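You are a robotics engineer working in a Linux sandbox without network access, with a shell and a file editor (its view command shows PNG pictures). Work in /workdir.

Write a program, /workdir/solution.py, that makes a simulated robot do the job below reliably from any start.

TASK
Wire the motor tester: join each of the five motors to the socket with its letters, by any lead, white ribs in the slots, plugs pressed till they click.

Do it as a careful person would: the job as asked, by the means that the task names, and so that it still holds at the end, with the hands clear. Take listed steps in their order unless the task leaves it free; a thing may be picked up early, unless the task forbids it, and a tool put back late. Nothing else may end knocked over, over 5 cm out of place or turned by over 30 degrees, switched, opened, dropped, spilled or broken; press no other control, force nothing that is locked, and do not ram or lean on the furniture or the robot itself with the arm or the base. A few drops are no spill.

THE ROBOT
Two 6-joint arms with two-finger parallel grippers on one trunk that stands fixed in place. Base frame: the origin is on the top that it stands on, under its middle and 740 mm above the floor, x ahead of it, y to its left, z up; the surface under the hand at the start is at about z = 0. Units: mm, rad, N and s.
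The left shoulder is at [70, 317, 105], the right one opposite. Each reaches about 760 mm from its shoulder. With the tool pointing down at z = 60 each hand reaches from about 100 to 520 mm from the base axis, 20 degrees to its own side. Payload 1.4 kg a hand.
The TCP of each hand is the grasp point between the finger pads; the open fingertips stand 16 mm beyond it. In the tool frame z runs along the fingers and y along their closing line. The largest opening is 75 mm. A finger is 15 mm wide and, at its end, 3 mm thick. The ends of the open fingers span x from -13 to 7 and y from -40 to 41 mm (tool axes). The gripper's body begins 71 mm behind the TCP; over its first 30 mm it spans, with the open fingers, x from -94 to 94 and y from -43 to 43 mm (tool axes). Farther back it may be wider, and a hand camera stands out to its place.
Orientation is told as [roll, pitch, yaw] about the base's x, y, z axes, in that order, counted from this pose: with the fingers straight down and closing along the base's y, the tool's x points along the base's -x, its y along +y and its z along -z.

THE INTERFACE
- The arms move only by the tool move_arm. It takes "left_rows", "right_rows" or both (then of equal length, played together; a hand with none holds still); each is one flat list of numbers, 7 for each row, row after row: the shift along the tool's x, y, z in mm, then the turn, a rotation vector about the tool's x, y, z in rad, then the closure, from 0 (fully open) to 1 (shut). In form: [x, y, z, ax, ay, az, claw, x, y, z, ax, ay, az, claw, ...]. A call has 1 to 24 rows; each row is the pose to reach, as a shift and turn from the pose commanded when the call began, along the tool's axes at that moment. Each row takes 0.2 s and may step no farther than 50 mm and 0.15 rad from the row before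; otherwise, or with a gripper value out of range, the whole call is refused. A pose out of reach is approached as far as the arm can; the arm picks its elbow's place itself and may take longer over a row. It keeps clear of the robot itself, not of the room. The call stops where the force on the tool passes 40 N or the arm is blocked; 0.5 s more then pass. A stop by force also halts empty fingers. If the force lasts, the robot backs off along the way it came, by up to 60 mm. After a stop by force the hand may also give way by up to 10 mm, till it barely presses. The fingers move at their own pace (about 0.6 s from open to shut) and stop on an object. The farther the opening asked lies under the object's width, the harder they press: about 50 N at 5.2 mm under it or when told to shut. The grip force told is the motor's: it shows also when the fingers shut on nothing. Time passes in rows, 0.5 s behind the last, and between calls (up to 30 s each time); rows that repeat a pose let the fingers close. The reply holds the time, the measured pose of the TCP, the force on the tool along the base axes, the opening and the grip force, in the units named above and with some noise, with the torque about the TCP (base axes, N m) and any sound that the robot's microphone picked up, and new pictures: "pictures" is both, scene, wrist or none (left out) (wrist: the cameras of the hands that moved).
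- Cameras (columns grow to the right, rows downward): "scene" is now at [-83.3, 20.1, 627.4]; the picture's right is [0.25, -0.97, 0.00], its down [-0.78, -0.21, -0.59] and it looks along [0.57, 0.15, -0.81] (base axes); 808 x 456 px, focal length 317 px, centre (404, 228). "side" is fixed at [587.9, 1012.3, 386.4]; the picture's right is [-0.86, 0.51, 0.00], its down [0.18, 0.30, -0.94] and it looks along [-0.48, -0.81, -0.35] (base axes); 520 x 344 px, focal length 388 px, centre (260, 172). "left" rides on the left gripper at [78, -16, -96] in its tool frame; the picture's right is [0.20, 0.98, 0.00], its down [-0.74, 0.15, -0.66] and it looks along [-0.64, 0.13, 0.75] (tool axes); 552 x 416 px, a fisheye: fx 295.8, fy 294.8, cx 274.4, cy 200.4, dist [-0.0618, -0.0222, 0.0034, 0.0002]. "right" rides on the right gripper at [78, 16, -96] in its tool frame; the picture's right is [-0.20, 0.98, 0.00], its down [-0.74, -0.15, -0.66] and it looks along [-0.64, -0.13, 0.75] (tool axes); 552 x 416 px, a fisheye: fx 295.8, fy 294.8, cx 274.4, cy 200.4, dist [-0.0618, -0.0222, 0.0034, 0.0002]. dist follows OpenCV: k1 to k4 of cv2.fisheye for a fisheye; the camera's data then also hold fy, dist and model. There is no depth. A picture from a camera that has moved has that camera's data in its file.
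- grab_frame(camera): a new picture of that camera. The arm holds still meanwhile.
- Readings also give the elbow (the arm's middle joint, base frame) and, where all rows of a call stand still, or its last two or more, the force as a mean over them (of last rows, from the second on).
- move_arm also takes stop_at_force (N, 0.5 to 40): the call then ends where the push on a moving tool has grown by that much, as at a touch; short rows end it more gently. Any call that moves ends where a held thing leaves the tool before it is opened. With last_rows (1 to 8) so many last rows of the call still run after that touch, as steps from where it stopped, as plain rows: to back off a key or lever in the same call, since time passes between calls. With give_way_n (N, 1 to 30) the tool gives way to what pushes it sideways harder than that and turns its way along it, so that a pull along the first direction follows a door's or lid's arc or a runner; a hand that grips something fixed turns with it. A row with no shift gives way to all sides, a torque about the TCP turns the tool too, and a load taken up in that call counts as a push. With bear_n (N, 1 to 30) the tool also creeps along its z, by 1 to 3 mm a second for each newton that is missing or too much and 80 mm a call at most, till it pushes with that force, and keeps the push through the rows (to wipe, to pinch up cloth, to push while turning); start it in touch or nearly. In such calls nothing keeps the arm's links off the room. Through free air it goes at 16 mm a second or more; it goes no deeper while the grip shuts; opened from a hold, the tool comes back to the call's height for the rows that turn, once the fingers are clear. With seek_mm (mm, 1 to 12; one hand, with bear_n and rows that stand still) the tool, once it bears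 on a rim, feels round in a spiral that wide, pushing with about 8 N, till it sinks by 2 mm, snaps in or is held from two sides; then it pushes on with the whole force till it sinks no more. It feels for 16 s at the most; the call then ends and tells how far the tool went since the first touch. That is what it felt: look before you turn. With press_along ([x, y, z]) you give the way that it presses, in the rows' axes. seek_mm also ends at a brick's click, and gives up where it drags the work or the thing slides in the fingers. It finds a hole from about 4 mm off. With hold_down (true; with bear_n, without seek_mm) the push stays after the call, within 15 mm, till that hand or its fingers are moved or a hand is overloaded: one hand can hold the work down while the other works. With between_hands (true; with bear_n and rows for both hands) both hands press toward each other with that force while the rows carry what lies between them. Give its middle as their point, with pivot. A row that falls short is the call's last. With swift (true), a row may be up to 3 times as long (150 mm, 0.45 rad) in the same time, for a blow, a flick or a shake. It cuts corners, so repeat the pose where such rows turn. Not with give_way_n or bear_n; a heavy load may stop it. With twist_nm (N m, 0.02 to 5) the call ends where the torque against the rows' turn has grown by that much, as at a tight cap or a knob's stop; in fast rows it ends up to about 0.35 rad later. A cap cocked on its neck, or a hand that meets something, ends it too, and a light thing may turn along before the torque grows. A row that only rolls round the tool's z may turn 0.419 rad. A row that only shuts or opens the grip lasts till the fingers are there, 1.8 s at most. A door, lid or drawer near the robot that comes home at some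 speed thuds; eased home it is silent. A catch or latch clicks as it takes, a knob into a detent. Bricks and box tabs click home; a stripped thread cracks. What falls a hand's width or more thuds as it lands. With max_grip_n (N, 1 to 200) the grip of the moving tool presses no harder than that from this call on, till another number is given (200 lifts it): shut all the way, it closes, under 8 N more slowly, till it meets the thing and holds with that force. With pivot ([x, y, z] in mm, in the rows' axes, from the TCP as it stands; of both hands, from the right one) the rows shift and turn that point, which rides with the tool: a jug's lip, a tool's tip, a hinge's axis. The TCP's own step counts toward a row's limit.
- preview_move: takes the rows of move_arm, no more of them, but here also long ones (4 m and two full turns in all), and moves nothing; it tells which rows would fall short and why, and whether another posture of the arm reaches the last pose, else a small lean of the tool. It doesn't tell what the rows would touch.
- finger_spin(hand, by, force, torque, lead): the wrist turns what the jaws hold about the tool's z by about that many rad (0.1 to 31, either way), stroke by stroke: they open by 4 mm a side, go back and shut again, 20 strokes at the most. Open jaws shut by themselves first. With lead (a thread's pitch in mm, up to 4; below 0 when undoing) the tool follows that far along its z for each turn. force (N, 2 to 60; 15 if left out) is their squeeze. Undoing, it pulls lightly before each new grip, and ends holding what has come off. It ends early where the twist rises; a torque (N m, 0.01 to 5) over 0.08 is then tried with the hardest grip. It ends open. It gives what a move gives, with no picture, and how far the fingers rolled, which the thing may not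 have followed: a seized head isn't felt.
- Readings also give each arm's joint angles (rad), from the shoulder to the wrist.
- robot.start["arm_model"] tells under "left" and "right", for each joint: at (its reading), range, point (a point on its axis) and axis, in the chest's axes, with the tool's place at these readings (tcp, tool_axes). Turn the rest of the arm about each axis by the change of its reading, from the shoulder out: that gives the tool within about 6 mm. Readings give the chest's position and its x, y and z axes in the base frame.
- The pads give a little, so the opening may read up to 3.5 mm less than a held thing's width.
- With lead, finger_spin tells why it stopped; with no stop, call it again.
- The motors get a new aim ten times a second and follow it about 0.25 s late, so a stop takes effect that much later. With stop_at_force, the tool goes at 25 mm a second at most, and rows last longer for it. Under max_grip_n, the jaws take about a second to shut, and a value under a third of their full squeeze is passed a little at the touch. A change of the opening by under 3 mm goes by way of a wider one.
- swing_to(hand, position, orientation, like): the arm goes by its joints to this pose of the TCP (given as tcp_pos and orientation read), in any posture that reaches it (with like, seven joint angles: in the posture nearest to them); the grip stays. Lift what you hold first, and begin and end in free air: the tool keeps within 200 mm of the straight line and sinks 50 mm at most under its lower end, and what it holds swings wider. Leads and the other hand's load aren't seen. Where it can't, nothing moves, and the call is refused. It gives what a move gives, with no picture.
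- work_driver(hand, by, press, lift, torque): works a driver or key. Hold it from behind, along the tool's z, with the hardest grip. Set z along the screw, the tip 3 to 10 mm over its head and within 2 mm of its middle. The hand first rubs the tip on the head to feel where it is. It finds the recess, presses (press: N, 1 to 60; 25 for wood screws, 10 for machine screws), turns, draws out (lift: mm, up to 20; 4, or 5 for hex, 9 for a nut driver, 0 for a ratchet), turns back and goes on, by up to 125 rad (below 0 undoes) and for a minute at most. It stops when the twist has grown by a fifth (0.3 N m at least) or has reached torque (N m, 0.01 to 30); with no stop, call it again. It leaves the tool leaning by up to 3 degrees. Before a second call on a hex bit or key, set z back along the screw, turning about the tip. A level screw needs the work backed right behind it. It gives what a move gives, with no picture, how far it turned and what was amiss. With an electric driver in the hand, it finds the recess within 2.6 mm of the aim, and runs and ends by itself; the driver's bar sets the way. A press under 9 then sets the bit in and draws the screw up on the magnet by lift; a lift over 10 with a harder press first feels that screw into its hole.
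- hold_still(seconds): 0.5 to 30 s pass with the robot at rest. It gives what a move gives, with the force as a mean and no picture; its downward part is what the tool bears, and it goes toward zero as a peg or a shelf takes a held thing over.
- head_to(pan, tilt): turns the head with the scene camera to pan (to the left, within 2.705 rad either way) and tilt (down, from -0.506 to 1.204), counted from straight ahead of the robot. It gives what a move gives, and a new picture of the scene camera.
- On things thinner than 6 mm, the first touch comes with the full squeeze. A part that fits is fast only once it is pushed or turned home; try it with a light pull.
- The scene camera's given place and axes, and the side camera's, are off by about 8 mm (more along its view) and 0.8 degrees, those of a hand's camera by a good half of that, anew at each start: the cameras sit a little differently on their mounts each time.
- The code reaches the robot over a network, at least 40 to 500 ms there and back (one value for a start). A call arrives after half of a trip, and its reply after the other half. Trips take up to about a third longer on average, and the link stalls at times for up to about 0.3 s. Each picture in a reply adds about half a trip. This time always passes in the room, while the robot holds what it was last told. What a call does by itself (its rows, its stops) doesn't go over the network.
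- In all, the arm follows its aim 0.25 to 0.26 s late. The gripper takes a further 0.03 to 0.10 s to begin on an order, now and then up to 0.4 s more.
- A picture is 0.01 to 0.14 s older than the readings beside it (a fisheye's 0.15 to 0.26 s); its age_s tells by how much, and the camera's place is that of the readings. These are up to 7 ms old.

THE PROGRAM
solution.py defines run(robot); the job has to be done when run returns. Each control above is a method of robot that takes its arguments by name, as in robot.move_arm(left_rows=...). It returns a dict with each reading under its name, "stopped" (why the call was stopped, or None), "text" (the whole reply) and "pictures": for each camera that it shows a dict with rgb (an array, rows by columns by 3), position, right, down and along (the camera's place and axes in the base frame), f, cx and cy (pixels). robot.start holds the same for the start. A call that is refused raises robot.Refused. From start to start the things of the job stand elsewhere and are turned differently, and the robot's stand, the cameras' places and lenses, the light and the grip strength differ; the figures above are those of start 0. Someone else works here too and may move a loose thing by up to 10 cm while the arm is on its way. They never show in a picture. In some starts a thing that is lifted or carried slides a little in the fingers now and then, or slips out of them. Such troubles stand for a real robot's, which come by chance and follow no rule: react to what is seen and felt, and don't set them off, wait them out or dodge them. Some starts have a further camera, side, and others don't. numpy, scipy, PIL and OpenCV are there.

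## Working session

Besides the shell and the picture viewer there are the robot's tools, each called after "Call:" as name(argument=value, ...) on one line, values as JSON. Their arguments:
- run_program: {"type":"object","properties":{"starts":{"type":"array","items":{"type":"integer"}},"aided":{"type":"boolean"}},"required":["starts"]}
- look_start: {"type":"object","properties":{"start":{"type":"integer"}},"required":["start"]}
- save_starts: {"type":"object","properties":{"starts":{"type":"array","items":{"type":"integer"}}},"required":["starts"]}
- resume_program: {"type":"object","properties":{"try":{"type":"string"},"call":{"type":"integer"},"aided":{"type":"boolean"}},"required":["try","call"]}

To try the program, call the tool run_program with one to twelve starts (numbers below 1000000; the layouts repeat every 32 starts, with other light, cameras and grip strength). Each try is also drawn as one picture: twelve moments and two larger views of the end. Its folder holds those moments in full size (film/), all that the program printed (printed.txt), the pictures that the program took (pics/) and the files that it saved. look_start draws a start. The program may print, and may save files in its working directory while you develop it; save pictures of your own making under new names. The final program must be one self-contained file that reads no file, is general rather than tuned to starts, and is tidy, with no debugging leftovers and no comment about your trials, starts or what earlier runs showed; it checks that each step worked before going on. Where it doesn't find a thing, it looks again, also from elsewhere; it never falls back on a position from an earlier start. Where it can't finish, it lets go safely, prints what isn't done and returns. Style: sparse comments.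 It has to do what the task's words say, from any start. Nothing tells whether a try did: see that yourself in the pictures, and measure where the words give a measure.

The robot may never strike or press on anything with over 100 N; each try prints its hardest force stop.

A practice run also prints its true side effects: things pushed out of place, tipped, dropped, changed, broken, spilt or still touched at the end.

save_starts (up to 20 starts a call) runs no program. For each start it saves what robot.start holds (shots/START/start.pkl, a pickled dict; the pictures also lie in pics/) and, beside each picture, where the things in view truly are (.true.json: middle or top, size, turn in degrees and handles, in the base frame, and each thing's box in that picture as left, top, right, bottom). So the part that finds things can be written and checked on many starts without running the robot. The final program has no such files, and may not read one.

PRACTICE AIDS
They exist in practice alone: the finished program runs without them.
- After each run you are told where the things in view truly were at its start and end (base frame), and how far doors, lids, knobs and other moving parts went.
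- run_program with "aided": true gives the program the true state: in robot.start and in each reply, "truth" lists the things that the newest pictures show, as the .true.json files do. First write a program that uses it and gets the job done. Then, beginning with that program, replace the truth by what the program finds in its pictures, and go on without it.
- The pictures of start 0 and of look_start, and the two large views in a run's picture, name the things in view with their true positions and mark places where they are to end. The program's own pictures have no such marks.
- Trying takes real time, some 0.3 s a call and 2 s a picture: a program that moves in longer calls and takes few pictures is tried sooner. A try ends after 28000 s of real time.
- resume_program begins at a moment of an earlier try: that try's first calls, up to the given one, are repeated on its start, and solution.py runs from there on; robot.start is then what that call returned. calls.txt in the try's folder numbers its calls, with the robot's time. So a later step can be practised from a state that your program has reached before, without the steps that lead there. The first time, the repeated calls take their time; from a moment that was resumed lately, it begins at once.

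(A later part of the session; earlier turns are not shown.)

```bash
cd /workdir; cat src/s5_plan.py
```

```text
# ---------------------------------------------------------------- planning
SOCKET_AXES = axes(np.array([-1.0, 0, 0]), -UP)
WALLS = ([(np.array([x, side * 132.5, 30]), np.array([0, -side, 0.0]), 0.0) for side in (1, -1) for x in (-88, -68, -47)]
         + [(np.array([63, side * 161.3, 52]), np.array([0, -side, 0.0]), 0.0) for side in (1, -1)]
         + [(np.array([x, y, 30]), np.array([n, 0, 0.0]), cost) for x, n, cost in ((-34, -1, 0.8), (-101, 1, 0.2))
            for y in (-122, -75, -25, 25, 75, 122)])
LEAD_REACH = 270.0


def fingertips(width):
    """Points on the fingers' last 18 mm."""
    return np.array([[x, side * (width / 2 + y), z] for side in (-1, 1)
                     for z, back, thick in ((16, -4.6, 2.8), (7, -13, 4.4), (-2, -21, 5.9))
                     for x in np.linspace(6.5, back, 3) for y in (0, thick)])


def hand(width):
    """Points on the rest of the hand and its camera."""
    heel = [(-30, -10, 9), (-36, -17, 11), (-43, -25, 14), (-50, -30, 16), (-56, -35, 18), (-66, -39, 20), (-75, -43, 21), (-94, -49, 24)]
    front = [(x, z, thick) for x in (6.5, -15) for z, thick in ((-11, 9), (-21, 13), (-33, 17), (-49, 24))]
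    fingers = [[x, side * (width / 2 + y), z] for side in (-1, 1) for x, z, thick in heel + front for y in (0, thick / 2, thick)]
    body = [[x, y, z] for x in (-94, -68, -42, -16, 8) for y in (-43, -20, 0, 20, 43) for z in (-71, -110, -190)]
    camera = [[x, y, z] for x in (40, 72, 96) for y in (-29, -5) for z in (-94, -120)]
    return np.array(fingers + body + camera, float)


def seated_pose(socket, depth=10.0):
    return pose(SOCKET_AXES, SOCKETS[socket] + (16 - depth) * UP)


class Planner:
    def __init__(self, arm, seated):
        self.arm, self.seated = arm, seated

    def clearance(self, P, more=()):
        """Least distance of these points from the tester, the seated plugs, the arm's foot and the mast."""
        plugs = [[SOCKETS[s] - (w, w + 1.7, 0), SOCKETS[s] + (w, w + 1.7, top)] for s in self.seated for w, top in ((6.3, 22), (2.5, 36))]
        solids = np.array([*SOLIDS, *plugs, *more])
        d = np.maximum(solids[:, 0] - P[:, None], P[:, None] - solids[:, 1])
        gaps = [(norm(np.maximum(d, 0), axis=-1) + np.minimum(d.max(-1), 0)).min(), P[:, 2].min()]
        mast = self.arm.calibration.base[:3, 3]
        for centre, radius, top in ((self.arm.foot, 45, 130), (mast, 54, 55), (mast, 34, 600)):
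            gaps.append(np.maximum(norm(P[:, :2] - centre[:2], axis=1) - radius, P[:, 2] - top).min())
        return min(gaps)

    def crowding(self, G, width):
        """0 where the hand has ample room, over 1 where it would touch something."""
        P = apply(G, hand(width))
        sign = np.minimum(P[:, 0] - 140 - 0.55 * P[:, 2], 310 - np.abs(P[:, 1])).max()
        return max(0, 1.1 - self.clearance(P) / 12) + np.clip(sign / 60, 0, 0.5)

    def headroom(self, G, hold):
        """The least height at which a held plug can be carried to above G, over the leads that are already in."""
        ends = [np.array([SOCKETS[s] for s in self.seated if self.seated[s] == c]) for c in HUES]
        arches = [[e.min(0) - (10, 10, 40), e.max(0) + (10, 10, 45)] for e in ends if len(e) == 2]
        points = np.r_[apply(hold.pose, np.concatenate(PLUG[:2])), fingertips(16), hand(16)]
        for height in (50, 70, 90, 110, 130):
            route = self.arm.route(G, height)
            between = [a @ twist(untwist(inv(a) @ b) * t) for a, b in zip(route, route[1:]) for t in np.linspace(0, 1, 9)]
            if all(self.clearance(apply(M, points), arches) > 12 for M in between):
                return height
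        return 160

    def swings(self, socket, roll):
        """The swings at which a plug held with this roll can be pressed into the socket."""
        good = []
        for swing in rad(np.arange(-24, 25, 4)):
            hold = Hold.by_tail(swing, roll, 8)
            poses = [seated_pose(socket, d) @ inv(hold.pose) for d in (-15, 10, 28)]
            if all(self.arm.reaches(G) for G in poses) and self.crowding(poses[1], 24) < 0.8:
                good.append(swing)
        return good

    def pivot_path(self, hold, goal, point, inward, lean):
        """Tool poses that turn the plug to the swing `goal` with its nose against the wall under this point."""
        side = np.sign(hold.swing - goal)
        first = -side * lean if abs(hold.swing - goal) > rad(35) else -goal
        slant, hinge = side * (hold.swing + first), hold.hinge(side)
        poses = []
        for t in np.linspace(1, 0, max(0, int(slant / rad(8))) + 2):
            angle = slant * t
            rise = 20 - np.clip(hinge[2], 2, 10) - 31 * (1 - np.cos(angle)) + np.sin(angle) * (4 - 6 * np.cos(angle))
            R = leaning(side * inward, first + (-goal - first) * np.clip(1 - 3 * t, 0, 1))
            back = 31.3 * np.sin(angle) + (hold.width < 14) * 1.8 + 3.5 * np.cos(angle)
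            poses.append(pose(R, point - back * inward + rise * UP - R @ hinge))
        return poses, slant

    def pivot(self, hold, goal, start, socket, anchor):
        """The best wall to turn the plug against: (cost, tool poses, direction of the push), or None."""
        options = []
        for point, inward, cost in WALLS:
            if anchor is not None and norm((point - anchor)[:2]) > LEAD_REACH:
                continue
            detour = norm((point - start)[:2]) + 0.5 * norm((point - SOCKETS[socket])[:2])
            for lean in rad([20, 10, 0] if abs(hold.swing - goal) > rad(35) else [0]):
                poses, slant = self.pivot_path(hold, goal, point, inward, lean)
                options.append((cost + detour / 300 + 2.5 * max(0, slant - rad(50)), poses, inward))
        best = None
        for cost, poses, inward in sorted(options, key=lambda o: o[0]):
            if best and cost > best[0]:
                break
            keys = [shifted(poses[0], -7 * inward), poses[-2], shifted(poses[-1], 14 * inward)]
            if all(self.arm.reaches(G, 0.03) for G in keys):
                crowding = max(self.crowding(G, 16) for G in (poses[0], poses[-2], shifted(poses[-1], 4 * inward)))
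                if crowding < 1 and (not best or cost + crowding < best[0]):
                    best = cost + crowding, poses, inward
        return best

    def grasp_pose(self, P, swing, roll):
        """(tool pose, hold, cost) for a plug with the pose P, or None."""
        closing = P[:3, :3] @ rot([0, 0, -roll * np.pi / 2])[:, 1]
        for turn in rad([0, 8, -8, 16, -16, 24, -24, 32, -32]):
            if abs((rot(P[:3, 2] * turn) @ closing)[2]) < 0.22:
                break
        else:
            return None
        hold = Hold.by_tail(swing, roll)
        G = P @ pose(rot([0, 0, turn])) @ inv(hold.pose)
        if -G[2, 2] < np.cos(rad(27)):
            return None
        tips = apply(G, np.r_[fingertips(24), fingertips(16)])
        for lift in np.arange(max(0, 0.5 - tips[:, 2].min()), 9, 0.5):
            if self.clearance(tips + lift * UP) > 0.4:
                G = shifted(G, lift * UP)
                return G, Hold(apply(inv(G), P[:3, 3]), swing, roll), abs(turn) + max(0, lift - 4.5) / 4
        return None

    def grasps(self, P):
        """(cost, tool pose, hold) of every way to take the plug."""
        found = []
        for roll in range(4):
            for swing in rad(np.arange(-110, 111, 5)):
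                grasp = self.grasp_pose(P, swing, roll)
                if grasp is None:
                    continue
                G, hold, cost = grasp
                crowding = self.crowding(G, 26)
                if crowding < 1 and self.arm.reaches(G, 0.05) and self.arm.reaches(shifted(G, 30 * UP), 0.02):
                    steep = max(0, np.arccos(-G[2, 2]) - rad(21))
                    found.append((cost + crowding + 0.8 * abs(swing) + 3 * steep + 0.1 * (roll % 2), G, hold))
        return sorted(found, key=lambda g: g[0])

    def choose(self, P, socket, anchor):
        """(cost, hold, whether the plug can then be plugged in) of the best grasp, or None."""
        grasps, swings, best, tried = self.grasps(P), {}, None, set()
        for cost, G, hold in grasps:
            if hold.roll not in swings:
                swings[hold.roll] = self.swings(socket, hold.roll)
            if not swings[hold.roll] or hold.roll in tried:
                continue
            tried.add(hold.roll)
            if not fits(hold.swing, swings[hold.roll]):
                pivot = self.pivot(hold, middle_swing(swings[hold.roll]), P[:3, 3], socket, anchor)
                if pivot is None:
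                    continue
                cost += 0.5 * pivot[0] + 0.3 * (hold.swing < 0)
            cost += 0.1 * max(0, 5 - len(swings[hold.roll]))
            if best is None or cost < best[0]:
                best = cost, hold, True
        return best or (grasps and (grasps[0][0] + 5, grasps[0][2], False)) or None

    def lookout(self, p, towards):
        """A tool pose from which the camera sees the point p aslant, from the side `towards` as nearly as may be."""
        options, points = [], np.r_[fingertips(70), hand(70)]
        for h in map(heading, rad(np.arange(0, 360, 15))):
            for height, back in ((70, 40), (100, 50), (70, 0), (100, -20), (130, -20)):
                G = self.arm.eased(pose(leaning(h, 0), p + height * UP + back * h))
                if self.arm.reaches(G, 0.02) and self.clearance(apply(G, points)) > 20:
                    camera = G @ self.arm.calibration.mount
                    sight = camera[:3, 3] - p
                    blocked = max(0, 6 - self.clearance(p + np.linspace(0.08, 0.6, 14)[:, None] * sight))
                    off = np.arccos(unit(apply(inv(camera), p)) @ [0, -0.2, 0.98])
                    options.append((norm(sight) / 80 + blocked / 3 + 3 * max(0, off - 0.25) - 3 * unit(sight) @ towards, G))
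                    if not blocked:
                        break
        return min(options, key=lambda o: o[0])[1] if options else None

    def resting_place(self, hold, anchor, avoid):
        """A tool pose that lays the held plug down across the line to the arm's foot, where it can be taken from either side."""
        here, side, options = self.arm.tool, np.sign(hold.swing) or 1, []
        lean = side * np.clip(np.pi / 2 - abs(hold.swing), rad(-20), rad(22))
        for x in range(-160, 101, 20):
            for y in range(-320, 321, 20):
                p = np.array([x, y, 0.0])
                span = 200 if anchor is None else norm((p - anchor)[:2])
                if span > LEAD_REACH or abs(y) < 205 and x > -140 and abs(x) > 10:
                    continue
                inward = np.arctan2(*(self.arm.foot - p)[1::-1])
                for turn in rad([-103, 103]):
                    h = heading(inward + turn)
                    natural = here[:3, 0] * side if anchor is None else unit((p - anchor) * [1, 1, 0])
                    near = min([norm((p - o)[:2]) for o in avoid] + [60])
                    cost = (norm((p - here[:3, 3])[:2]) / 200 - side * h @ natural + max(0, 190 - span) / 60
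                            + (60 - near) / 15 + 0.7 * (abs(y) < 205) + 1.0 * (abs(y) < 205 and x > -140))
                    options.append((cost, p, h))
        for _, p, h in sorted(options, key=lambda o: o[0])[:150]:
            R = leaning(h, lean)
            G = pose(R, p - R @ hold.middle)
            P = apply(G, np.r_[fingertips(24), apply(hold.pose, np.concatenate(PLUG))])
            G = shifted(G, UP * (0.5 - (P[:, 2] - support(P)).min()))
            if G[2, 3] < 55 and self.arm.reaches(G) and self.crowding(G, 26) < 0.3:
                return G
        return None


def fits(swing, swings):
    return min(abs(swing - s) for s in swings) < rad(5)


def middle_swing(swings):
    """The swing nearest to straight that leaves some room to both sides."""
    low, high = min(swings) + rad(6), max(swings) - rad(6)
    return np.clip(0, low, high) if low < high else (low + high) / 2
```

```bash
cd /workdir; cat src/s1_vis.py src/s3_plug.py
```

```text
# ---------------------------------------------------------------- outlines
HUES = {'red': (0.80, 0.28), 'orange': (0.56, -0.42), 'yellow': (0.04, -0.66), 'green': (-0.58, -0.26), 'blue': (-0.48, 0.86)}

def chroma(rgb):
    v = np.log(np.maximum(rgb, 0) + 8.0)
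    return np.stack([v[..., 0] - v[..., 1], v[..., 2] - v[..., 1]], -1)

def bench_colour(rgb):
    small = rgb[::4, ::4].astype(np.float32)
    hsv = cv2.cvtColor(small / 255, cv2.COLOR_RGB2HSV)
    m = (hsv[..., 0] > 22) & (hsv[..., 0] < 55) & (hsv[..., 1] > 0.28) & (hsv[..., 1] < 0.62) & (hsv[..., 2] > 0.4)
    return np.median(small[m], 0) if m.sum() > 300 else None

def likeness(rgb, colour, bench):
    """0..1: how much each pixel looks like a plug of this colour."""
    rgb = cv2.GaussianBlur(rgb, (0, 0), 1.0 if colour == 'yellow' else 0.6)
    d = chroma(rgb) - chroma(bench)
    goal = np.array(HUES[colour])
    grey = -chroma(bench) * 0.65
    a, b = d - grey, goal - grey
    if colour == 'yellow':
        a, b = d, goal
    along = a @ b / (b @ b)
    across = np.abs(a @ np.array([-b[1], b[0]])) / (b @ b)
    start = {'yellow': 0.28, 'orange': 0.5}.get(colour, 0.3)
    fan = 0.3 if colour in ('red', 'orange') else 0.45
    like = np.clip((along - start) / 0.2, 0, 1) * np.clip((fan - across / np.maximum(along, 0.5)) / 0.1 + 0.5, 0, 1)
    return like * np.clip(np.ptp(rgb, axis=-1) / (0.035 * bench[0]) - 1, 0, 1)

def sample(image, U):
    U = U.astype(np.float32)
    flat = U.reshape(len(U), -1, 2)
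    out = cv2.remap(image, flat[..., 0], flat[..., 1], cv2.INTER_LINEAR, borderMode=cv2.BORDER_REPLICATE)
    return out.reshape(U.shape[:-1] + image.shape[2:])

def hull(cam, P):
    U = project(cam, P)
    i = cv2.convexHull(U.astype(np.float32), returnPoints=False).ravel()
    e = np.roll(U[i], -1, 0) - U[i]
    length = norm(e, axis=1) + 1e-9
    return i, U[i], np.c_[e[:, 1], -e[:, 0]] / length[:, None], length

def outside(h, U):
    """Signed distance in pixels from a convex outline."""
    return (U @ h[2].T - (h[1] * h[2]).sum(1)).max(-1)

def outline(cam, X, parts, hidden=(), step=2.0):
    """Points (part's frame) on the joint outline of convex parts, and their outward normals in the picture."""
    hulls = [hull(cam, apply(X, V)) for V in parts]
    points, normals = [np.zeros((0, 3))], [np.zeros((0, 2))]
    for k, (V, (i, _, n, length)) in enumerate(zip(parts, hulls)):
        for a, b, nn, l in zip(V[i], V[np.roll(i, -1)], n, length):
            if l < 3:
                continue
            m = max(1, int((l - 2) / step))
            t = (1 + (l - 2) * (np.arange(m) + 0.5) / m) / l
            P = a + t[:, None] * (b - a)
            U = project(cam, apply(X, P))
            keep = np.ones(m, bool)
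            for j, h in enumerate(hulls):
                if j != k:
                    keep &= outside(h, U + nn * 1.5) > 0.8
            for h in hidden:
                keep &= outside(h, U - nn) > 0.5
            points.append(P[keep])
            normals.append(np.tile(nn, (keep.sum(), 1)))
    return np.concatenate(points), np.concatenate(normals)

def find_edges(image, like, U, N, reach):
    """Offsets along N at which `like` falls off, refined on the colours; and the strength of each."""
    t = np.arange(-reach - 2, reach + 2.01, 0.5)
    L = sample(like, U[:, None] + t[:, None] * N[:, None])
    S = np.cumsum(np.pad(L, ((0, 0), (1, 0))), 1)
    k = np.arange(4, len(t) - 4)
    fall = ((S[:, k] - S[:, k - 4]) - (S[:, k + 5] - S[:, k + 1])) / 4
    best = np.argmax(fall - 0.15 * (t[k] / reach) ** 2, 1)
    at, strength = t[k][best], fall[np.arange(len(U)), best]
    s = np.arange(-2, 2.01, 0.5)
    for _ in range(2):
        I = sample(image, U[:, None] + (at[:, None] + s)[..., None] * N[:, None])
        inner, outer = I[:, :2].mean(1), I[:, -2:].mean(1)
        d = inner - outer
        mix = ((I - outer[:, None]) * d[:, None]).sum(-1) / ((d * d).sum(-1)[:, None] + 1)
        at = at + np.clip(np.clip(mix[:, 1:-1], -0.1, 1.1).sum(1) * 0.5 - 1.75, -0.7, 0.7)
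    return at, strength

def block(x, y, z, bevel=0.0):
    P = [[a, b, c] for c in z for a, b in
         [(x[0] + bevel, y[0]), (x[1] - bevel, y[0]), (x[1], y[0] + bevel), (x[1], y[1] - bevel),
          (x[1] - bevel, y[1]), (x[0] + bevel, y[1]), (x[0], y[1] - bevel), (x[0], y[0] + bevel)]]
    return np.array(P, float)


# ---------------------------------------------------------------- plugs and fingers
PLUG = [block((-6.3, 6.3), (-8.05, 8.05), (-16, 6), 1.25), block((-4.1, 4.1), (-6.9, 6.9), (6, 16), 0.4),
        block((0, 5.7), (-1.6, 1.6), (6, 16))]
RELIEF = block((-2.8, 2.8), (-2.8, 2.8), (-26, -16), 1.5)
RIB = np.array([[6.35, y, z] for y in (-1.83, 1.83) for z in (-14.75, 5.2)])

def finger(width, side, sections=((16, -4.6, 2.76), (-2, -20.8, 5.9))):
    return np.array([[x, side * (width / 2 + y), z] for z, back, thick in sections for x in (6.55, back) for y in (0.1, thick)])

def finger_hulls(cam, X, width, sides=(-1, 1)):
    return [hull(cam, apply(X, finger(width, side, sections))) for side in sides
            for sections in (((16, -4.6, 2.76), (-2, -20.8, 5.9)), ((-2, -20.8, 5.9), (-55, -55, 26)))]

def fit_fingers(cam, rgb, X, width, bench):
    """Pose of the tool in the camera's frame from the outlines of the fingertips, and the share of them found."""
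    image = rgb.astype(np.float32)
    dark = np.clip((0.5 - image[..., 0] / bench[0]) / 0.15 + 0.5, 0, 1).astype(np.float32)
    def edge_points(X, side):
        P, N = outline(cam, X, [finger(width, side)], step=1.5)
        return P[P[:, 2] > -1.9], N[P[:, 2] > -1.9]
    shifts = np.stack(np.meshgrid(np.arange(-28, 29.0), np.arange(-28, 29.0)), -1).reshape(-1, 1, 2)
    tips, seen = np.array([[6.5, side * (width / 2 + 1), 14] for side in (-1, 1)]), []
    for side, tip in zip((-1, 1), tips):
        P, N = edge_points(X, side)
        U = project(cam, apply(X, P))
        score = (sample(dark, U - 1.5 * N + shifts) - sample(dark, U + 2 * N + shifts)).mean(1)
        seen.append(project(cam, apply(X, tip)) + shifts[score.argmax(), 0])
    place = lambda x: pose(rot(x[3:]), np.zeros(3)) @ X @ pose(p=x[:3])
    prior = lambda x: x * [0.05, 0.05, 0.05, 60, 60, 60]
    x = gauss_newton(lambda x: np.r_[(project(cam, apply(place(x), tips)) - seen).ravel(), prior(x) * 3], np.zeros(6), 0, 1)[0]
    for reach in (4, 2, 2):
        P, N = (np.concatenate(v) for v in zip(*[edge_points(place(x), side) for side in (-1, 1)]))
        U = project(cam, apply(place(x), P))
        at, strength = find_edges(image, dark, U, N, reach)
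        k = strength > 0.5
        E = (U + at[:, None] * N)[k]
        x, r, _ = gauss_newton(lambda x: np.r_[((project(cam, apply(place(x), P[k])) - E) * N[k]).sum(1), prior(x)], x, k.sum(), 0.5)
    return place(x), (np.abs(r[:-6]) < 0.6).sum() / len(P)


class View:
    """A picture with the pose of its camera and the outlines of what hides part of it."""

    def __init__(self, cam, C, bench, hidden=()):
        self.cam, self.C, self.X, self.bench, self.hidden = cam, C, inv(C), bench, hidden
        self.image, self.likes = cam['rgb'].astype(np.float32), {}

    def like(self, colour):
        if colour not in self.likes:
            self.likes[colour] = likeness(self.image, colour, self.bench).astype(np.float32)
        return self.likes[colour]

    def pixels(self, P):
        return project(self.cam, apply(self.X, P))

    def shows(self, p):
        """Whether the point is well within the picture and not behind a finger."""
        u = self.pixels(p)
        return norm(u - [self.cam['cx'], self.cam['cy']]) < 260 and 20 < u[1] < 290 and all(outside(h, u) > 10 for h in self.hidden)

    def patches(self, colour):
        """Where patches of this colour and of about a plug's size are, if they lie on something; the likeliest first."""
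        mask = cv2.morphologyEx(np.uint8(self.like(colour) > 0.5), cv2.MORPH_OPEN, np.ones((3, 3), np.uint8))
        mask = cv2.morphologyEx(mask, cv2.MORPH_CLOSE, np.ones((9, 9), np.uint8))
        _, _, stats, centres = cv2.connectedComponentsWithStats(mask)
        found = []
        for area, centre in zip(stats[1:, cv2.CC_STAT_AREA], centres[1:]):
            eye, d = self.C[:3, 3], self.C[:3, :3] @ ray(self.cam, centre)
            if area < 25 or d[2] > -0.3:
                continue
            line = eye + np.arange(60.0, 700, 2)[:, None] * d
            p = line[np.argmax(line[:, 2] < support(line) + 8)]
            size = area * (norm(p - eye) / self.cam['f']) ** 2
            if 80 < size < 1500:
                found.append((abs(np.log(size / 480)), p))
        return [p for _, p in sorted(found, key=lambda f: f[0])]

    def plug_edges(self, colour, P, reach):
        """Points on the plug's outline and its rib's, their normals, the pixels found for them, and which way they grow."""
        X, like, found = self.X @ P, self.like(colour), []
        facing = -X[:3, 0] @ X[:3, 3] > 0.3 * norm(X[:3, 3])
        for parts, inside, grow in [(PLUG, like, 1)] + [([RIB], 1 - like, 0)] * int(facing):
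            points, N = outline(self.cam, X, parts, self.hidden)
            if len(points):
                U = project(self.cam, apply(X, points))
                at, strength = find_edges(self.image, inside, U, N, reach if grow else min(reach, 3))
                found.append(np.c_[points, N, U + at[:, None] * N, np.full(len(at), grow)][strength > 0.35])
        return np.concatenate(found + [np.zeros((0, 8))])

    def plug_match(self, colour, P):
        """0..1: how well the picture shows a plug of this colour with the pose P."""
        X, S = self.X @ P, 3
        U = project(self.cam, apply(X, np.concatenate(PLUG + [RELIEF])))
        low, high = np.maximum(U.min(0) - 6, 0).astype(int), np.minimum(U.max(0) + 7, self.image.shape[1::-1]).astype(int)
        if (high - low).min() < 8:
            return 0.0

        def mask(outlines):
            m = np.zeros(((high - low) * S)[::-1], np.uint8)
            for U in outlines:
                cv2.fillConvexPoly(m, np.int32(((U - low + 0.5) * S - 0.5) * 16), 255, shift=4)
            return cv2.resize(m, tuple(high - low), interpolation=cv2.INTER_AREA) / 255.0
        body, rib, relief = (mask(hull(self.cam, apply(X, V))[1] for V in parts) for parts in (PLUG, [RIB], [RELIEF]))
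        rib *= -X[:3, 0] @ apply(X, RIB[0]) > 0
        if X[:3, 2] @ apply(X, [0, 0, -16]) > 0:
            body *= 1 - relief
        relief *= 1 - body
        shown = 1 - mask(h[1] for h in self.hidden)
        box = slice(low[1], high[1]), slice(low[0], high[0])
        like, want = self.like(colour)[box] * shown, body * (1 - rib) * shown
        near = cv2.dilate(np.uint8(body > 0.5), np.ones((9, 9), np.uint8))
        light = self.image[box].max(-1) / self.bench[0]
        weight = (near + 2 * cv2.dilate(rib, np.ones((3, 3)))) * np.clip(light / 0.08 - 1, 0.2, 1)
        overlap = (np.minimum(like, want) * weight).sum() / ((np.maximum(like, want) * weight).sum() + 20)
        return overlap * (0.85 + 0.15 * (((light < 0.42) * relief * shown).sum() + 2) / ((relief * shown).sum() + 4))

    def rib_evidence(self, colour, P):
        """Above 0 if the white rib shows where the pose P has it, below 0 if it should and doesn't."""
        X = self.X @ P
        facing = -X[:3, 0] @ unit(apply(X, [6.3, 0, -5]))
        U = project(self.cam, apply(X, [[[6.3, y, z] for z in np.linspace(-13, 3, 9)] for y in (0, -4.6, 4.6)]))
        shown = np.all([outside(h, U[0]) > 1 for h in self.hidden] + [np.ones(9, bool)], 0)
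        if facing < 0.15 or shown.sum() < 4:
            return 0.0
        I = sample(self.image, U)[:, shown]
        pale = I.min(-1) / (I.max(-1) + 4)
        brighter = I[0].min(-1) > I[1:].min((0, 2)) + 4
        return min(1, (facing - 0.15) / 0.25) * (np.mean(np.clip((pale[0] - pale[1:].min(0)) / 0.25, 0, 1) * brighter) - 0.5)


def fit_plug(views, colour, place, x, prior, reaches=(6, 3, 2, 2)):
    """Fit x so that a plug with the pose place(x) lies on its edges in the views. Gives x and how well it matches.

    The first view counts as exact; the others may be off by a pixel or two.
    """
    n = len(x)
    x = np.r_[x, np.zeros(2 * len(views) - 1)]

    def poses(x):
        P = place(x[:n])
        return [P] + [shifted(P, v.C[:3, :2] @ d) for v, d in zip(views[1:], x[n + 1:].reshape(-1, 2))]
    for reach in reaches:
        edges = [v.plug_edges(colour, P, reach) for v, P in zip(views, poses(x))]
        count = sum(len(e) for e in edges)
        if count < 10:
            return x[:n], 0.0

        def residual(x):
            gaps = [((v.pixels(apply(P, e[:, :3])) - e[:, 5:7]) * e[:, 3:5]).sum(1) + x[n] * e[:, 7]
                    for v, P, e in zip(views, poses(x), edges)]
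            return np.concatenate(gaps + [prior(x[:n]), x[n:n + 1] * 3, x[n + 1:] * 1.5])
        x = gauss_newton(residual, x, count, 0.25 * reach, 2)[0]
    return x[:n], np.mean([v.plug_match(colour, P) + 0.15 * v.rib_evidence(colour, P) for v, P in zip(views, poses(x))])


SKIN = np.concatenate([V[:8] + t * (V[8:] - V[:8]) for V in PLUG[:2] for t in (0, 0.33, 0.67, 1)])


def height_over_support(P):
    points = apply(P, SKIN)
    return (points[:, 2] - support(points, 2)).min()


def slid(view, P, height):
    """The pose P moved along the line of sight to this height."""
    d = P[:3, 3] - view.C[:3, 3]
    return shifted(P, d * (height - P[2, 3]) / d[2])


def refit_plug(views, colour, P, stiffness=(0.02, 0.02, 0.02, 2, 2, 2), contact=0.6, reaches=(6, 3, 2, 2), afloat=0.0):
    """The best pose near P. Pictures tell distance poorly, so the plug is drawn toward what it would lie on."""
    floor = support(apply(P, SKIN), 2) + afloat

    def prior(x):
        gap = (apply(P @ twist(x), SKIN)[:, 2] - floor).min()
        return np.r_[x * stiffness, contact * 8 * np.tanh(gap / 8) if gap > 0 else contact * gap]
    x, match = fit_plug(views, colour, lambda x: P @ twist(x), np.zeros(6), prior, reaches)
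    return P @ twist(x), match


def rolled(P, angle):
    return P @ pose(rot([0, 0, angle]))


def guess_plug(view, colour, p):
    """A few poses, with different axes, that suit the patch at p."""
    guesses = [pose(rot([0, 0, yaw]) @ rot([0, dip, 0]) @ axes(UP, [1, 0, 0]) @ rot([0, 0, roll]), p)
               for yaw in rad(np.arange(0, 360, 20)) for dip in rad([0, 30, 60]) for roll in rad([0, 90])]
    guesses = [slid(view, P, P[2, 3] - np.clip(height_over_support(P), -14, 9)) for P in guesses]
    guesses.sort(key=lambda P: -view.plug_match(colour, P))
    guesses = guesses[:6] + [P @ pose(rot([np.pi, 0, 0])) for P in guesses[:2]]
    fits = sorted((refit_plug([view], colour, P, reaches=(6, 3, 2)) for P in guesses), key=lambda f: -f[1])
    return distinct_axes(fits)


def distinct_axes(fits):
    kept = []
    for P, match in fits:
        if match > fits[0][1] - 0.12 and all(P[:3, 2] @ Q[:3, 2] < np.cos(rad(18)) for Q in kept):
            kept.append(P)
    return kept[:3]


def identify_plug(views, colour, guesses):
    """Poses near these, with any roll, and how well each matches the views; the best first."""
    fits = [refit_plug(views, colour, P, reaches=(7, 4, 2)) for P in guesses] if len(views) > 1 else [(P, 0) for P in guesses]
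    fits = sorted(fits, key=lambda f: -f[1])[:2]
    fits = [refit_plug(views, colour, rolled(P, roll), reaches=(4, 2, 2))
            for k, (P, _) in enumerate(fits) for roll in rad(np.arange(0, 360, 90 if k else 45))]
    return sorted(fits, key=lambda f: -f[1])


def plain_to_see(views, colour, fits):
    """Whether the best of these fits has its rib in sight and no rival."""
    P, match = fits[0]
    rival = max([m for Q, m in fits if norm(rotvec(P[:3, :3].T @ Q[:3, :3])) > rad(40)], default=0)
    return match > max(0.7, rival + 0.04) and max(v.rib_evidence(colour, P) for v in views) > 0.2


class Hold:
    """How a plug sits between the fingers: its middle, its swing about the closing line, and its roll in quarter turns."""
    HINGE = np.array([2.5, 0.0, -15.3])

    def __init__(self, middle, swing, roll):
        self.middle, self.swing, self.roll = np.array(middle, float), swing, roll
        self.pose = pose(rot([0, swing, 0]) @ rot([0, 0, roll * np.pi / 2]), middle)
        self.nose = apply(self.pose, [0, 0, 16])
        self.width = 12.6 if roll % 2 else 16.1

    @classmethod
    def by_tail(cls, swing, roll, depth=4.0):
        """The hold from which the plug turns upright into the middle of the pads."""
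        side = np.clip(swing / rad(30), -1, 1)
        return cls([0.5 * side - 1, 0, depth] - rot([0, swing, 0]) @ (cls.HINGE * [side, 0, 1]), swing, roll)

    def hinge(self, side):
        """The point of the tool about which the plug turns when its nose is pushed from this side."""
        return self.middle + rot([0, self.swing, 0]) @ (self.HINGE * [side, 0, 1])

    def swung(self, swing):
        hinge = self.hinge(np.sign(self.swing - swing))
        return Hold(hinge + rot([0, swing - self.swing, 0]) @ (self.middle - hinge), swing, self.roll)


def fit_hold(view, colour, guesses):
    """The best hold near any of these, from a view in the tool's frame, and how well it matches."""
    fits = []
    for g in guesses:
        def place(x):
            R = rot([0, g.swing + x[3], 0]) @ rot([x[4], 0, 0]) @ rot([0, 0, g.roll * np.pi / 2 + x[5]])
            return pose(R, (g.middle - 12 * g.pose[:3, 2]) * [1, 0, 1] + x[:3] + 12 * R[:, 2])
        x, match = fit_plug([view], colour, place, np.zeros(6), lambda x: x * [0.05, 1.5, 2.0, 3, 10, 10])
        swing = g.swing + x[3]
        fits.append((Hold(apply(place(x), [0, 0, 16]) - rot([0, swing, 0]) @ [0, 0, 16], swing, g.roll), match))
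    return max(fits, key=lambda f: f[1])
```

```bash
cd /workdir; cat src/s2_board.py; cat dev.py; ls runs | tail -20; ls
```

```text
# ---------------------------------------------------------------- the tester
GLYPHS = {
    'X': (0.92, [[(0, 0), (.23, 0), (.92, 1), (.69, 1)], [(0, 1), (.23, 1), (.92, 0), (.69, 0)]]),
    'Y': (0.92, [[(0, 1), (.23, 1), (.46, .58), (.69, 1), (.92, 1), (.56, .42), (.56, 0), (.36, 0), (.36, .42)]]),
    'E': (0.80, [[(0, 0), (.8, 0), (.8, .165), (.2, .165), (.2, .425), (.74, .425), (.74, .585), (.2, .585),
                  (.2, .835), (.78, .835), (.78, 1), (0, 1)]]),
    'Z': (0.82, [[(0, 0), (.82, 0), (.82, .165), (.24, .165), (.78, .85), (.78, 1), (.04, 1), (.04, .835),
                  (.54, .835), (0, .15)]]),
    'L': (0.76, [[(0, 0), (.76, 0), (.76, .165), (.2, .165), (.2, 1), (0, 1)]]),
    'R': (0.92, [[(0, 0), (.2, 0), (.2, .38), (.45, .38), (.68, 0), (.92, 0), (.65, .42), (.8, .52), (.86, .7),
                  (.8, .88), (.68, .97), (.5, 1), (0, 1), (0, .84), (.52, .84), (.62, .79), (.65, .69), (.62, .59),
                  (.52, .54), (.2, .54), (.2, .84), (0, .84)]])}
NAMES = ('X', 'Y', 'ZL', 'ZR', 'E')
SOCKETS = {('motor', k): np.array([55.0, 70.0 * (2 - k), 62.9]) for k in range(5)}
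SOCKETS.update({('box', k): np.array([-55.0, 50.0 * (2 - k), 41.8]) for k in range(5)})
FLAT = np.array([[0, -1.0, 0], [-1.0, 0, 0]])
UPRIGHT = np.array([[0, -1.0, 0], [0, 0, -1.0]])
LABELS = {'motor': (18.2, 70, 6.2, FLAT, (30, 22), 17.5, 180, 1.5), 'box': (-84.85, 50, 30.2, FLAT, (30.4, 20.2), 16.1, 60, 2.5),
          'face': (42.7, 70, 30.1, UPRIGHT, (30, 23), 19.0, 230, 0)}
PX = 2
SOLIDS = np.array([[(-115, -180, -9), (122, 180, 6)], [(-101, -132.5, 0), (-34, 132.5, 30)]]
                  + [[(42, y - 22, 0), (85, y + 22, 52)] for y in range(-140, 141, 70)]
                  + [[(85, y - 6, 24), (106, y + 6, 36)] for y in range(-140, 141, 70)]
                  + [[p - (6.8, 9.3, 11), p + (6.8, 9.3, 0)] for p in SOCKETS.values()], float)


def support(P, margin=0.0):
    """Height of the bench, plate, box or motor under each point."""
    over = ((P[:, None, :2] > SOLIDS[:7, 0, :2] + margin) & (P[:, None, :2] < SOLIDS[:7, 1, :2] - margin)).all(-1)
    return (over * SOLIDS[:7, 1, 2]).max(1)


def stencil(width, height, shapes):
    """Grey picture, PX pixels to the mm, of (polygon in mm, grey) shapes."""
    W, H = round(width * PX), round(height * PX)
    im = np.zeros((H * 8, W * 8), np.uint8)
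    for polygon, grey in shapes:
        cv2.fillPoly(im, [np.int32(np.round(np.array(polygon) * [8 * PX, -8 * PX] + [W * 4 - 0.5, H * 4 - 0.5]))], grey)
    return cv2.GaussianBlur(cv2.resize(im, (W, H), interpolation=cv2.INTER_AREA).astype(np.float32), (0, 0), 0.8)

def oblong(w, h, y=0.0): return [(-w / 2, y - h / 2), (w / 2, y - h / 2), (w / 2, y + h / 2), (-w / 2, y + h / 2)]

def label(text, w, h, size, ground, margin):
    shapes = [(oblong(99, 99), ground), (oblong(w, h), 230)]
    x = -(sum(GLYPHS[c][0] + 0.13 for c in text) - 0.13) / 2
    for c in text:
        shapes += [((np.array(p) + [x, -0.5]) * size, 40) for p in GLYPHS[c][1]]
        x += GLYPHS[c][0] + 0.13
    return stencil(w + 2 * margin, h + 2 * margin, shapes)

def label_mark(row, k, name):
    """(place, axes, stencil, least score, weight) of a label; without a name, a blend of all that it may bear."""
    x, pitch, z, plane, (w, h), size, ground, margin = LABELS[row]
    pictures = [label(n, w, h, {'ZL': 14.7, 'ZR': 13.3}.get(n, size), ground, margin) for n in ([name] if name else NAMES)]
    return np.array([x, pitch * (2 - k), z]), plane, np.mean(pictures, 0), 0.66 if name else 0.55, 1.0 if plane is FLAT else 0.5


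def landmarks(names):
    """Everything on the tester that is tracked; `names` holds the letters that are known, by socket."""
    marks = [label_mark(row, k, names.get((row, k))) for row in ('motor', 'box') for k in range(5)]
    marks += [label_mark('face', k, names['motor', k]) for k in range(5) if names]
    rim = stencil(21, 16, [(oblong(99, 99), 70), (oblong(18.6, 13.6), 220), (oblong(14, 9.4), 130), (oblong(4, 3, -5.4), 140)])
    return marks + [(p, FLAT, rim, 0.6, 0.5) for p in SOCKETS.values()]


def unwarp(cam, image, X, centre, axes, W, H, px=PX):
    a, b = (np.arange(W) - (W - 1) / 2) / px, (np.arange(H) - (H - 1) / 2) / px
    U = project(cam, apply(X, centre + a[None, :, None] * axes[0] + b[:, None, None] * axes[1])).astype(np.float32)
    return cv2.remap(image, U[..., 0], U[..., 1], cv2.INTER_LINEAR)

def search_board(cam, marks, centre=(300.0, 270.0), span=(140, 220)):
    grey = cv2.cvtColor(cam['rgb'], cv2.COLOR_RGB2GRAY).astype(np.float32)
    best = (0.0, None)
    stencils = [cv2.GaussianBlur(cv2.resize(m[2], None, fx=0.25, fy=0.25, interpolation=cv2.INTER_AREA), (0, 0), 0.6) for m in marks[:10]]
    for yaw in np.radians(np.arange(-20, 21, 2.0)):
        B = pose(rot([0, 0, yaw]), [*centre, 0])
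        votes = 0
        for m, t in zip(marks, stencils):
            seen = unwarp(cam, grey, inv(camera_pose(cam)) @ B, m[0], FLAT, span[1] + t.shape[1], span[0] + t.shape[0], 0.5)
            score = np.nan_to_num(cv2.matchTemplate(seen + 0.01, t, cv2.TM_CCOEFF_NORMED))
            votes = votes + np.maximum(cv2.dilate(score, np.ones((3, 3))) - 0.45, 0)
        _, top, _, (x, y) = cv2.minMaxLoc(cv2.GaussianBlur(votes, (0, 0), 0.8))
        if top > best[0]:
            best = top, B @ pose(p=np.array([x - span[1] / 2, y - span[0] / 2]) * 2 @ FLAT)
    return best

def match_mark(cam, grey, X, mark, reach):
    """Score and pixel of the best match within `reach` mm of where the pose X puts the mark."""
    centre, axes, t = mark[:3]
    P = apply(X, centre)
    u, slant = project(cam, P), -(X[:3, :3] @ np.cross(axes[1], axes[0])) @ P / norm(P)
    margin = 8 - 2 * reach if reach > 4 else 8
    if slant < 0.15 or P[2] < 20 or min(*u, *(grey.shape[::-1] - u)) < margin:
        return 0.0, None
    k = int(reach * PX)
    seen = unwarp(cam, grey, X, centre, axes, t.shape[1] + 2 * k, t.shape[0] + 2 * k)
    size = norm(project(cam, apply(X, centre + axes)) - u, axis=1)
    blur = np.clip(0.7 * PX / size - 0.5, 0.01, 5)
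    r = cv2.matchTemplate(seen + 0.01, cv2.GaussianBlur(t, (0, 0), blur[0], sigmaY=blur[1]), cv2.TM_CCOEFF_NORMED)
    _, score, _, (x, y) = cv2.minMaxLoc(np.nan_to_num(r))
    if not (0 < x < 2 * k and 0 < y < 2 * k):
        return 0.0, None
    dx = (r[y, x - 1] - r[y, x + 1]) / (2 * (r[y, x - 1] + r[y, x + 1] - 2 * score) - 1e-9)
    dy = (r[y - 1, x] - r[y + 1, x]) / (2 * (r[y - 1, x] + r[y + 1, x] - 2 * score) - 1e-9)
    return score, project(cam, apply(X, centre + np.array([x + dx - k, y + dy - k]) / PX @ axes))

def track_board(cam, X, marks, reach, doubt):
    """The tester's pose in the camera's frame, starting from X, which may be off by `doubt` (mm, rad).

    Gives the pose, its information matrix and the number of marks that agree; None if it isn't seen.
    """
    grey = cv2.cvtColor(cam['rgb'], cv2.COLOR_RGB2GRAY).astype(np.float32)
    x, spread = np.zeros(6), np.repeat(doubt, 3)
    for r in ([reach] if reach > 5 else []) + [4, 2]:
        Y = twist(x) @ X
        found = [(m, match_mark(cam, grey, Y, m, r)) for m in (marks[:10] if r > 9 else marks)]
        found = [(m[0], u, m[4] * min(1, (s - m[3]) / 0.15 + 0.3)) for m, (s, u) in found if s > m[3]]
        if len(found) < 2:
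            return None
        P, U, W = (np.array(v) for v in zip(*found))
        if r > 5:
            D = U - project(cam, apply(Y, P))
            near = norm(D[:, None] - D, axis=-1) < 4 + 0.35 * r
            P, U, W = (v[near[np.argmax(near @ W)]] for v in (P, U, W))

        def residual(x):
            return np.r_[((project(cam, apply(twist(x) @ X, P)) - U) * W[:, None]).ravel() / 0.2, x / spread]
        for scale in (30, 6, 2):
            x, res, J = gauss_newton(residual, x, 2 * len(P), scale, 2)
    agree = (norm(res[:-6].reshape(-1, 2), axis=1) * 0.2 / W < 1.0).sum()
    return (twist(x) @ X, J[:-6].T @ J[:-6], agree) if agree >= (4 if reach > 9 else 2) else None



def read_names(views):
    """The letters at each socket, from (picture, the tester's pose in it) pairs; None unless they are plain to see."""
    names = {}
    greys = [(cam, cv2.cvtColor(cam['rgb'], cv2.COLOR_RGB2GRAY).astype(np.float32), X) for cam, X in views]
    for row in ('motor', 'box'):
        marks = [label_mark(row, k, name) for k in range(5) for name in NAMES]
        scores = np.array([[match_mark(*view, m, 3)[0] for m in marks] for view in greys]).reshape(-1, 5, 5)
        order = linear_sum_assignment((scores ** 3).sum(0), maximize=True)[1]
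        if not len(scores) or np.sort(scores.max(0)[range(5), order])[1] < 0.78:
            return None
        names.update({(row, k): NAMES[j] for k, j in enumerate(order)})
    return names

import glob,json,pickle,sys,time
for f in sorted(glob.glob('/workdir/src/s[0-9]*.py'))+['/workdir/src/dbg.py']: exec(compile(open(f).read(),f,'exec'))
def load(p):
    p=p.replace('.png','')
    c=json.load(open(p+'.json')); c['rgb']=cv2.cvtColor(cv2.imread(p+'.png'),cv2.COLOR_BGR2RGB); return c
def mosaic(ims,n,out='/workdir/v/a.png'):
    h=max(i.shape[0] for i in ims); w=max(i.shape[1] for i in ims); M=np.zeros(((len(ims)+n-1)//n*h,n*w,3),np.uint8)
    for k,i in enumerate(ims):
        if i.ndim==2: i=cv2.cvtColor(i,cv2.COLOR_GRAY2BGR)
        M[k//n*h:k//n*h+i.shape[0],k%n*w:k%n*w+i.shape[1]]=i
    cv2.imwrite(out,M)
def draw(v,P,r=45,s=4,text='',parts=None):
    m=v.pixels(P[:3,3]).round().astype(int); im=cv2.copyMakeBorder(v.cam['rgb'][...,::-1],r,r,r,r,0); m=np.clip(m,0,np.array(v.cam['rgb'].shape[1::-1])-1)
    t=cv2.resize(im[m[1]:m[1]+2*r,m[0]:m[0]+2*r],None,fx=s,fy=s,interpolation=cv2.INTER_CUBIC); X=v.X@P
    for V in parts or PLUG+[RELIEF]+[RIB]*int(-X[:3,0]@X[:3,3]>0):
        h=hull(v.cam,apply(X,V)); cv2.polylines(t,[np.int32(((h[1]-m+r+.5)*s-.5)*16)],True,(0,255,255),1,cv2.LINE_AA,4)
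    cv2.putText(t,text,(3,14),0,.5,(255,255,255),1); return t
def dbg(*a): print(*a)
class Fake:
    class Refused(Exception): pass
    def __init__(s,k): s.start=pickle.load(open(f'/workdir/shots/{k}/start.pkl','rb'))
    def swing_to(s,**a): return s.start
def fake(k):
    B=pickle.load(open('/workdir/boards.pkl','rb'))[k]; B=B[-1] if isinstance(B,tuple) else B
    arm=Arm(Fake(k),B); return arm,Planner(arm,{}),B
def true_plugs(k,B):
    out={}
    for f in glob.glob(f'/workdir/shots/{k}/pics/*.true.json'):
        for t in json.load(open(f))['things']:
            if t['name'].endswith('lead plug'):
                y=rad(t['yaw']); out[(t['name'].split()[0],tuple(t['centre']))]=inv(B)@pose(axes(UP,[np.sin(y),-np.cos(y),0]),np.array(t['centre'])+[0,0,.3])
    return out
def mkview(d,C=None):
    cam=dict(d['cam'],rgb=cv2.imdecode(d['png'],1)); return View(cam,d['C'] if C is None else C,d['bench'],d['hidden'])
def perr(P,T):
    c,yaw,tilt=min(T,key=lambda t:norm(t[0]-P[:3,3])); w=-P[:3,1]; y=rad(yaw)
    return P[:3,3]-c, deg(np.arccos(-P[2,2]))-tilt, deg(np.arcsin(np.clip(w@[-np.sin(y),np.cos(y),0],-1,1))), w@[np.cos(y),np.sin(y),0]
def records(run,start):
    out=[]; f=open(f'/workdir/runs/{run}_start{start}/views.pkl','rb')
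    while True:
        try: out.append(pickle.load(f))
        except EOFError: break
    pics=sorted(glob.glob(f'/workdir/runs/{run}_start{start}/pics/*_left.json')); pos=np.array([json.load(open(p))['position'] for p in pics])
    B=pickle.load(open('/workdir/boards.pkl','rb'))[start%32]; B=B[-1] if isinstance(B,tuple) else B
    O=np.r_[np.round((B[:2,3]-[297,270])/50)*50+[297,270],0]
    for d in out:
        k=np.argmin(norm(pos-d['cam']['position'],axis=1)); d['pic']=pics[k][:-5]+'.png'
        tj=pics[k][:-5]+'.true.json'
        d['O']=O
    return out
def rview(d,C=None):
    cam=dict(d['cam'],rgb=cv2.cvtColor(cv2.imread(d['pic']),cv2.COLOR_BGR2RGB)); return View(cam,d['C'] if C is None else C,d['bench'],d['hidden'])
010_start4
011_start2
012_start0
013_start0
014_start0
015_start0
016_start0
017_start0
018_start0
019_start0
020_start0
021_start0
022_start0
023_start0
024_start0
024_start1
024_start14
024_start22
024_start3
024_start9
b.sh
ba.pkl
ba.py
ba2.pkl
ba2.py
boards.pkl
d023.pkl
dev.py
fitfinger.py
fitplug.py
fix023.pkl
lg.sh
mk.sh
mk023.py
obs.pkl
obs023.pkl
pics
runs
shots
show.py
snaps.py
solution.py
src
start0
t1.py
t10.py
t11.py
t12.py
t13.py
t14.py
t15.py
t16.py
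t17.py
t18.py
t19.py
t2.py
t3.py
t4.py
t5.py
t6.py
t7.py
t8.py
t9.py
util.py
v
```

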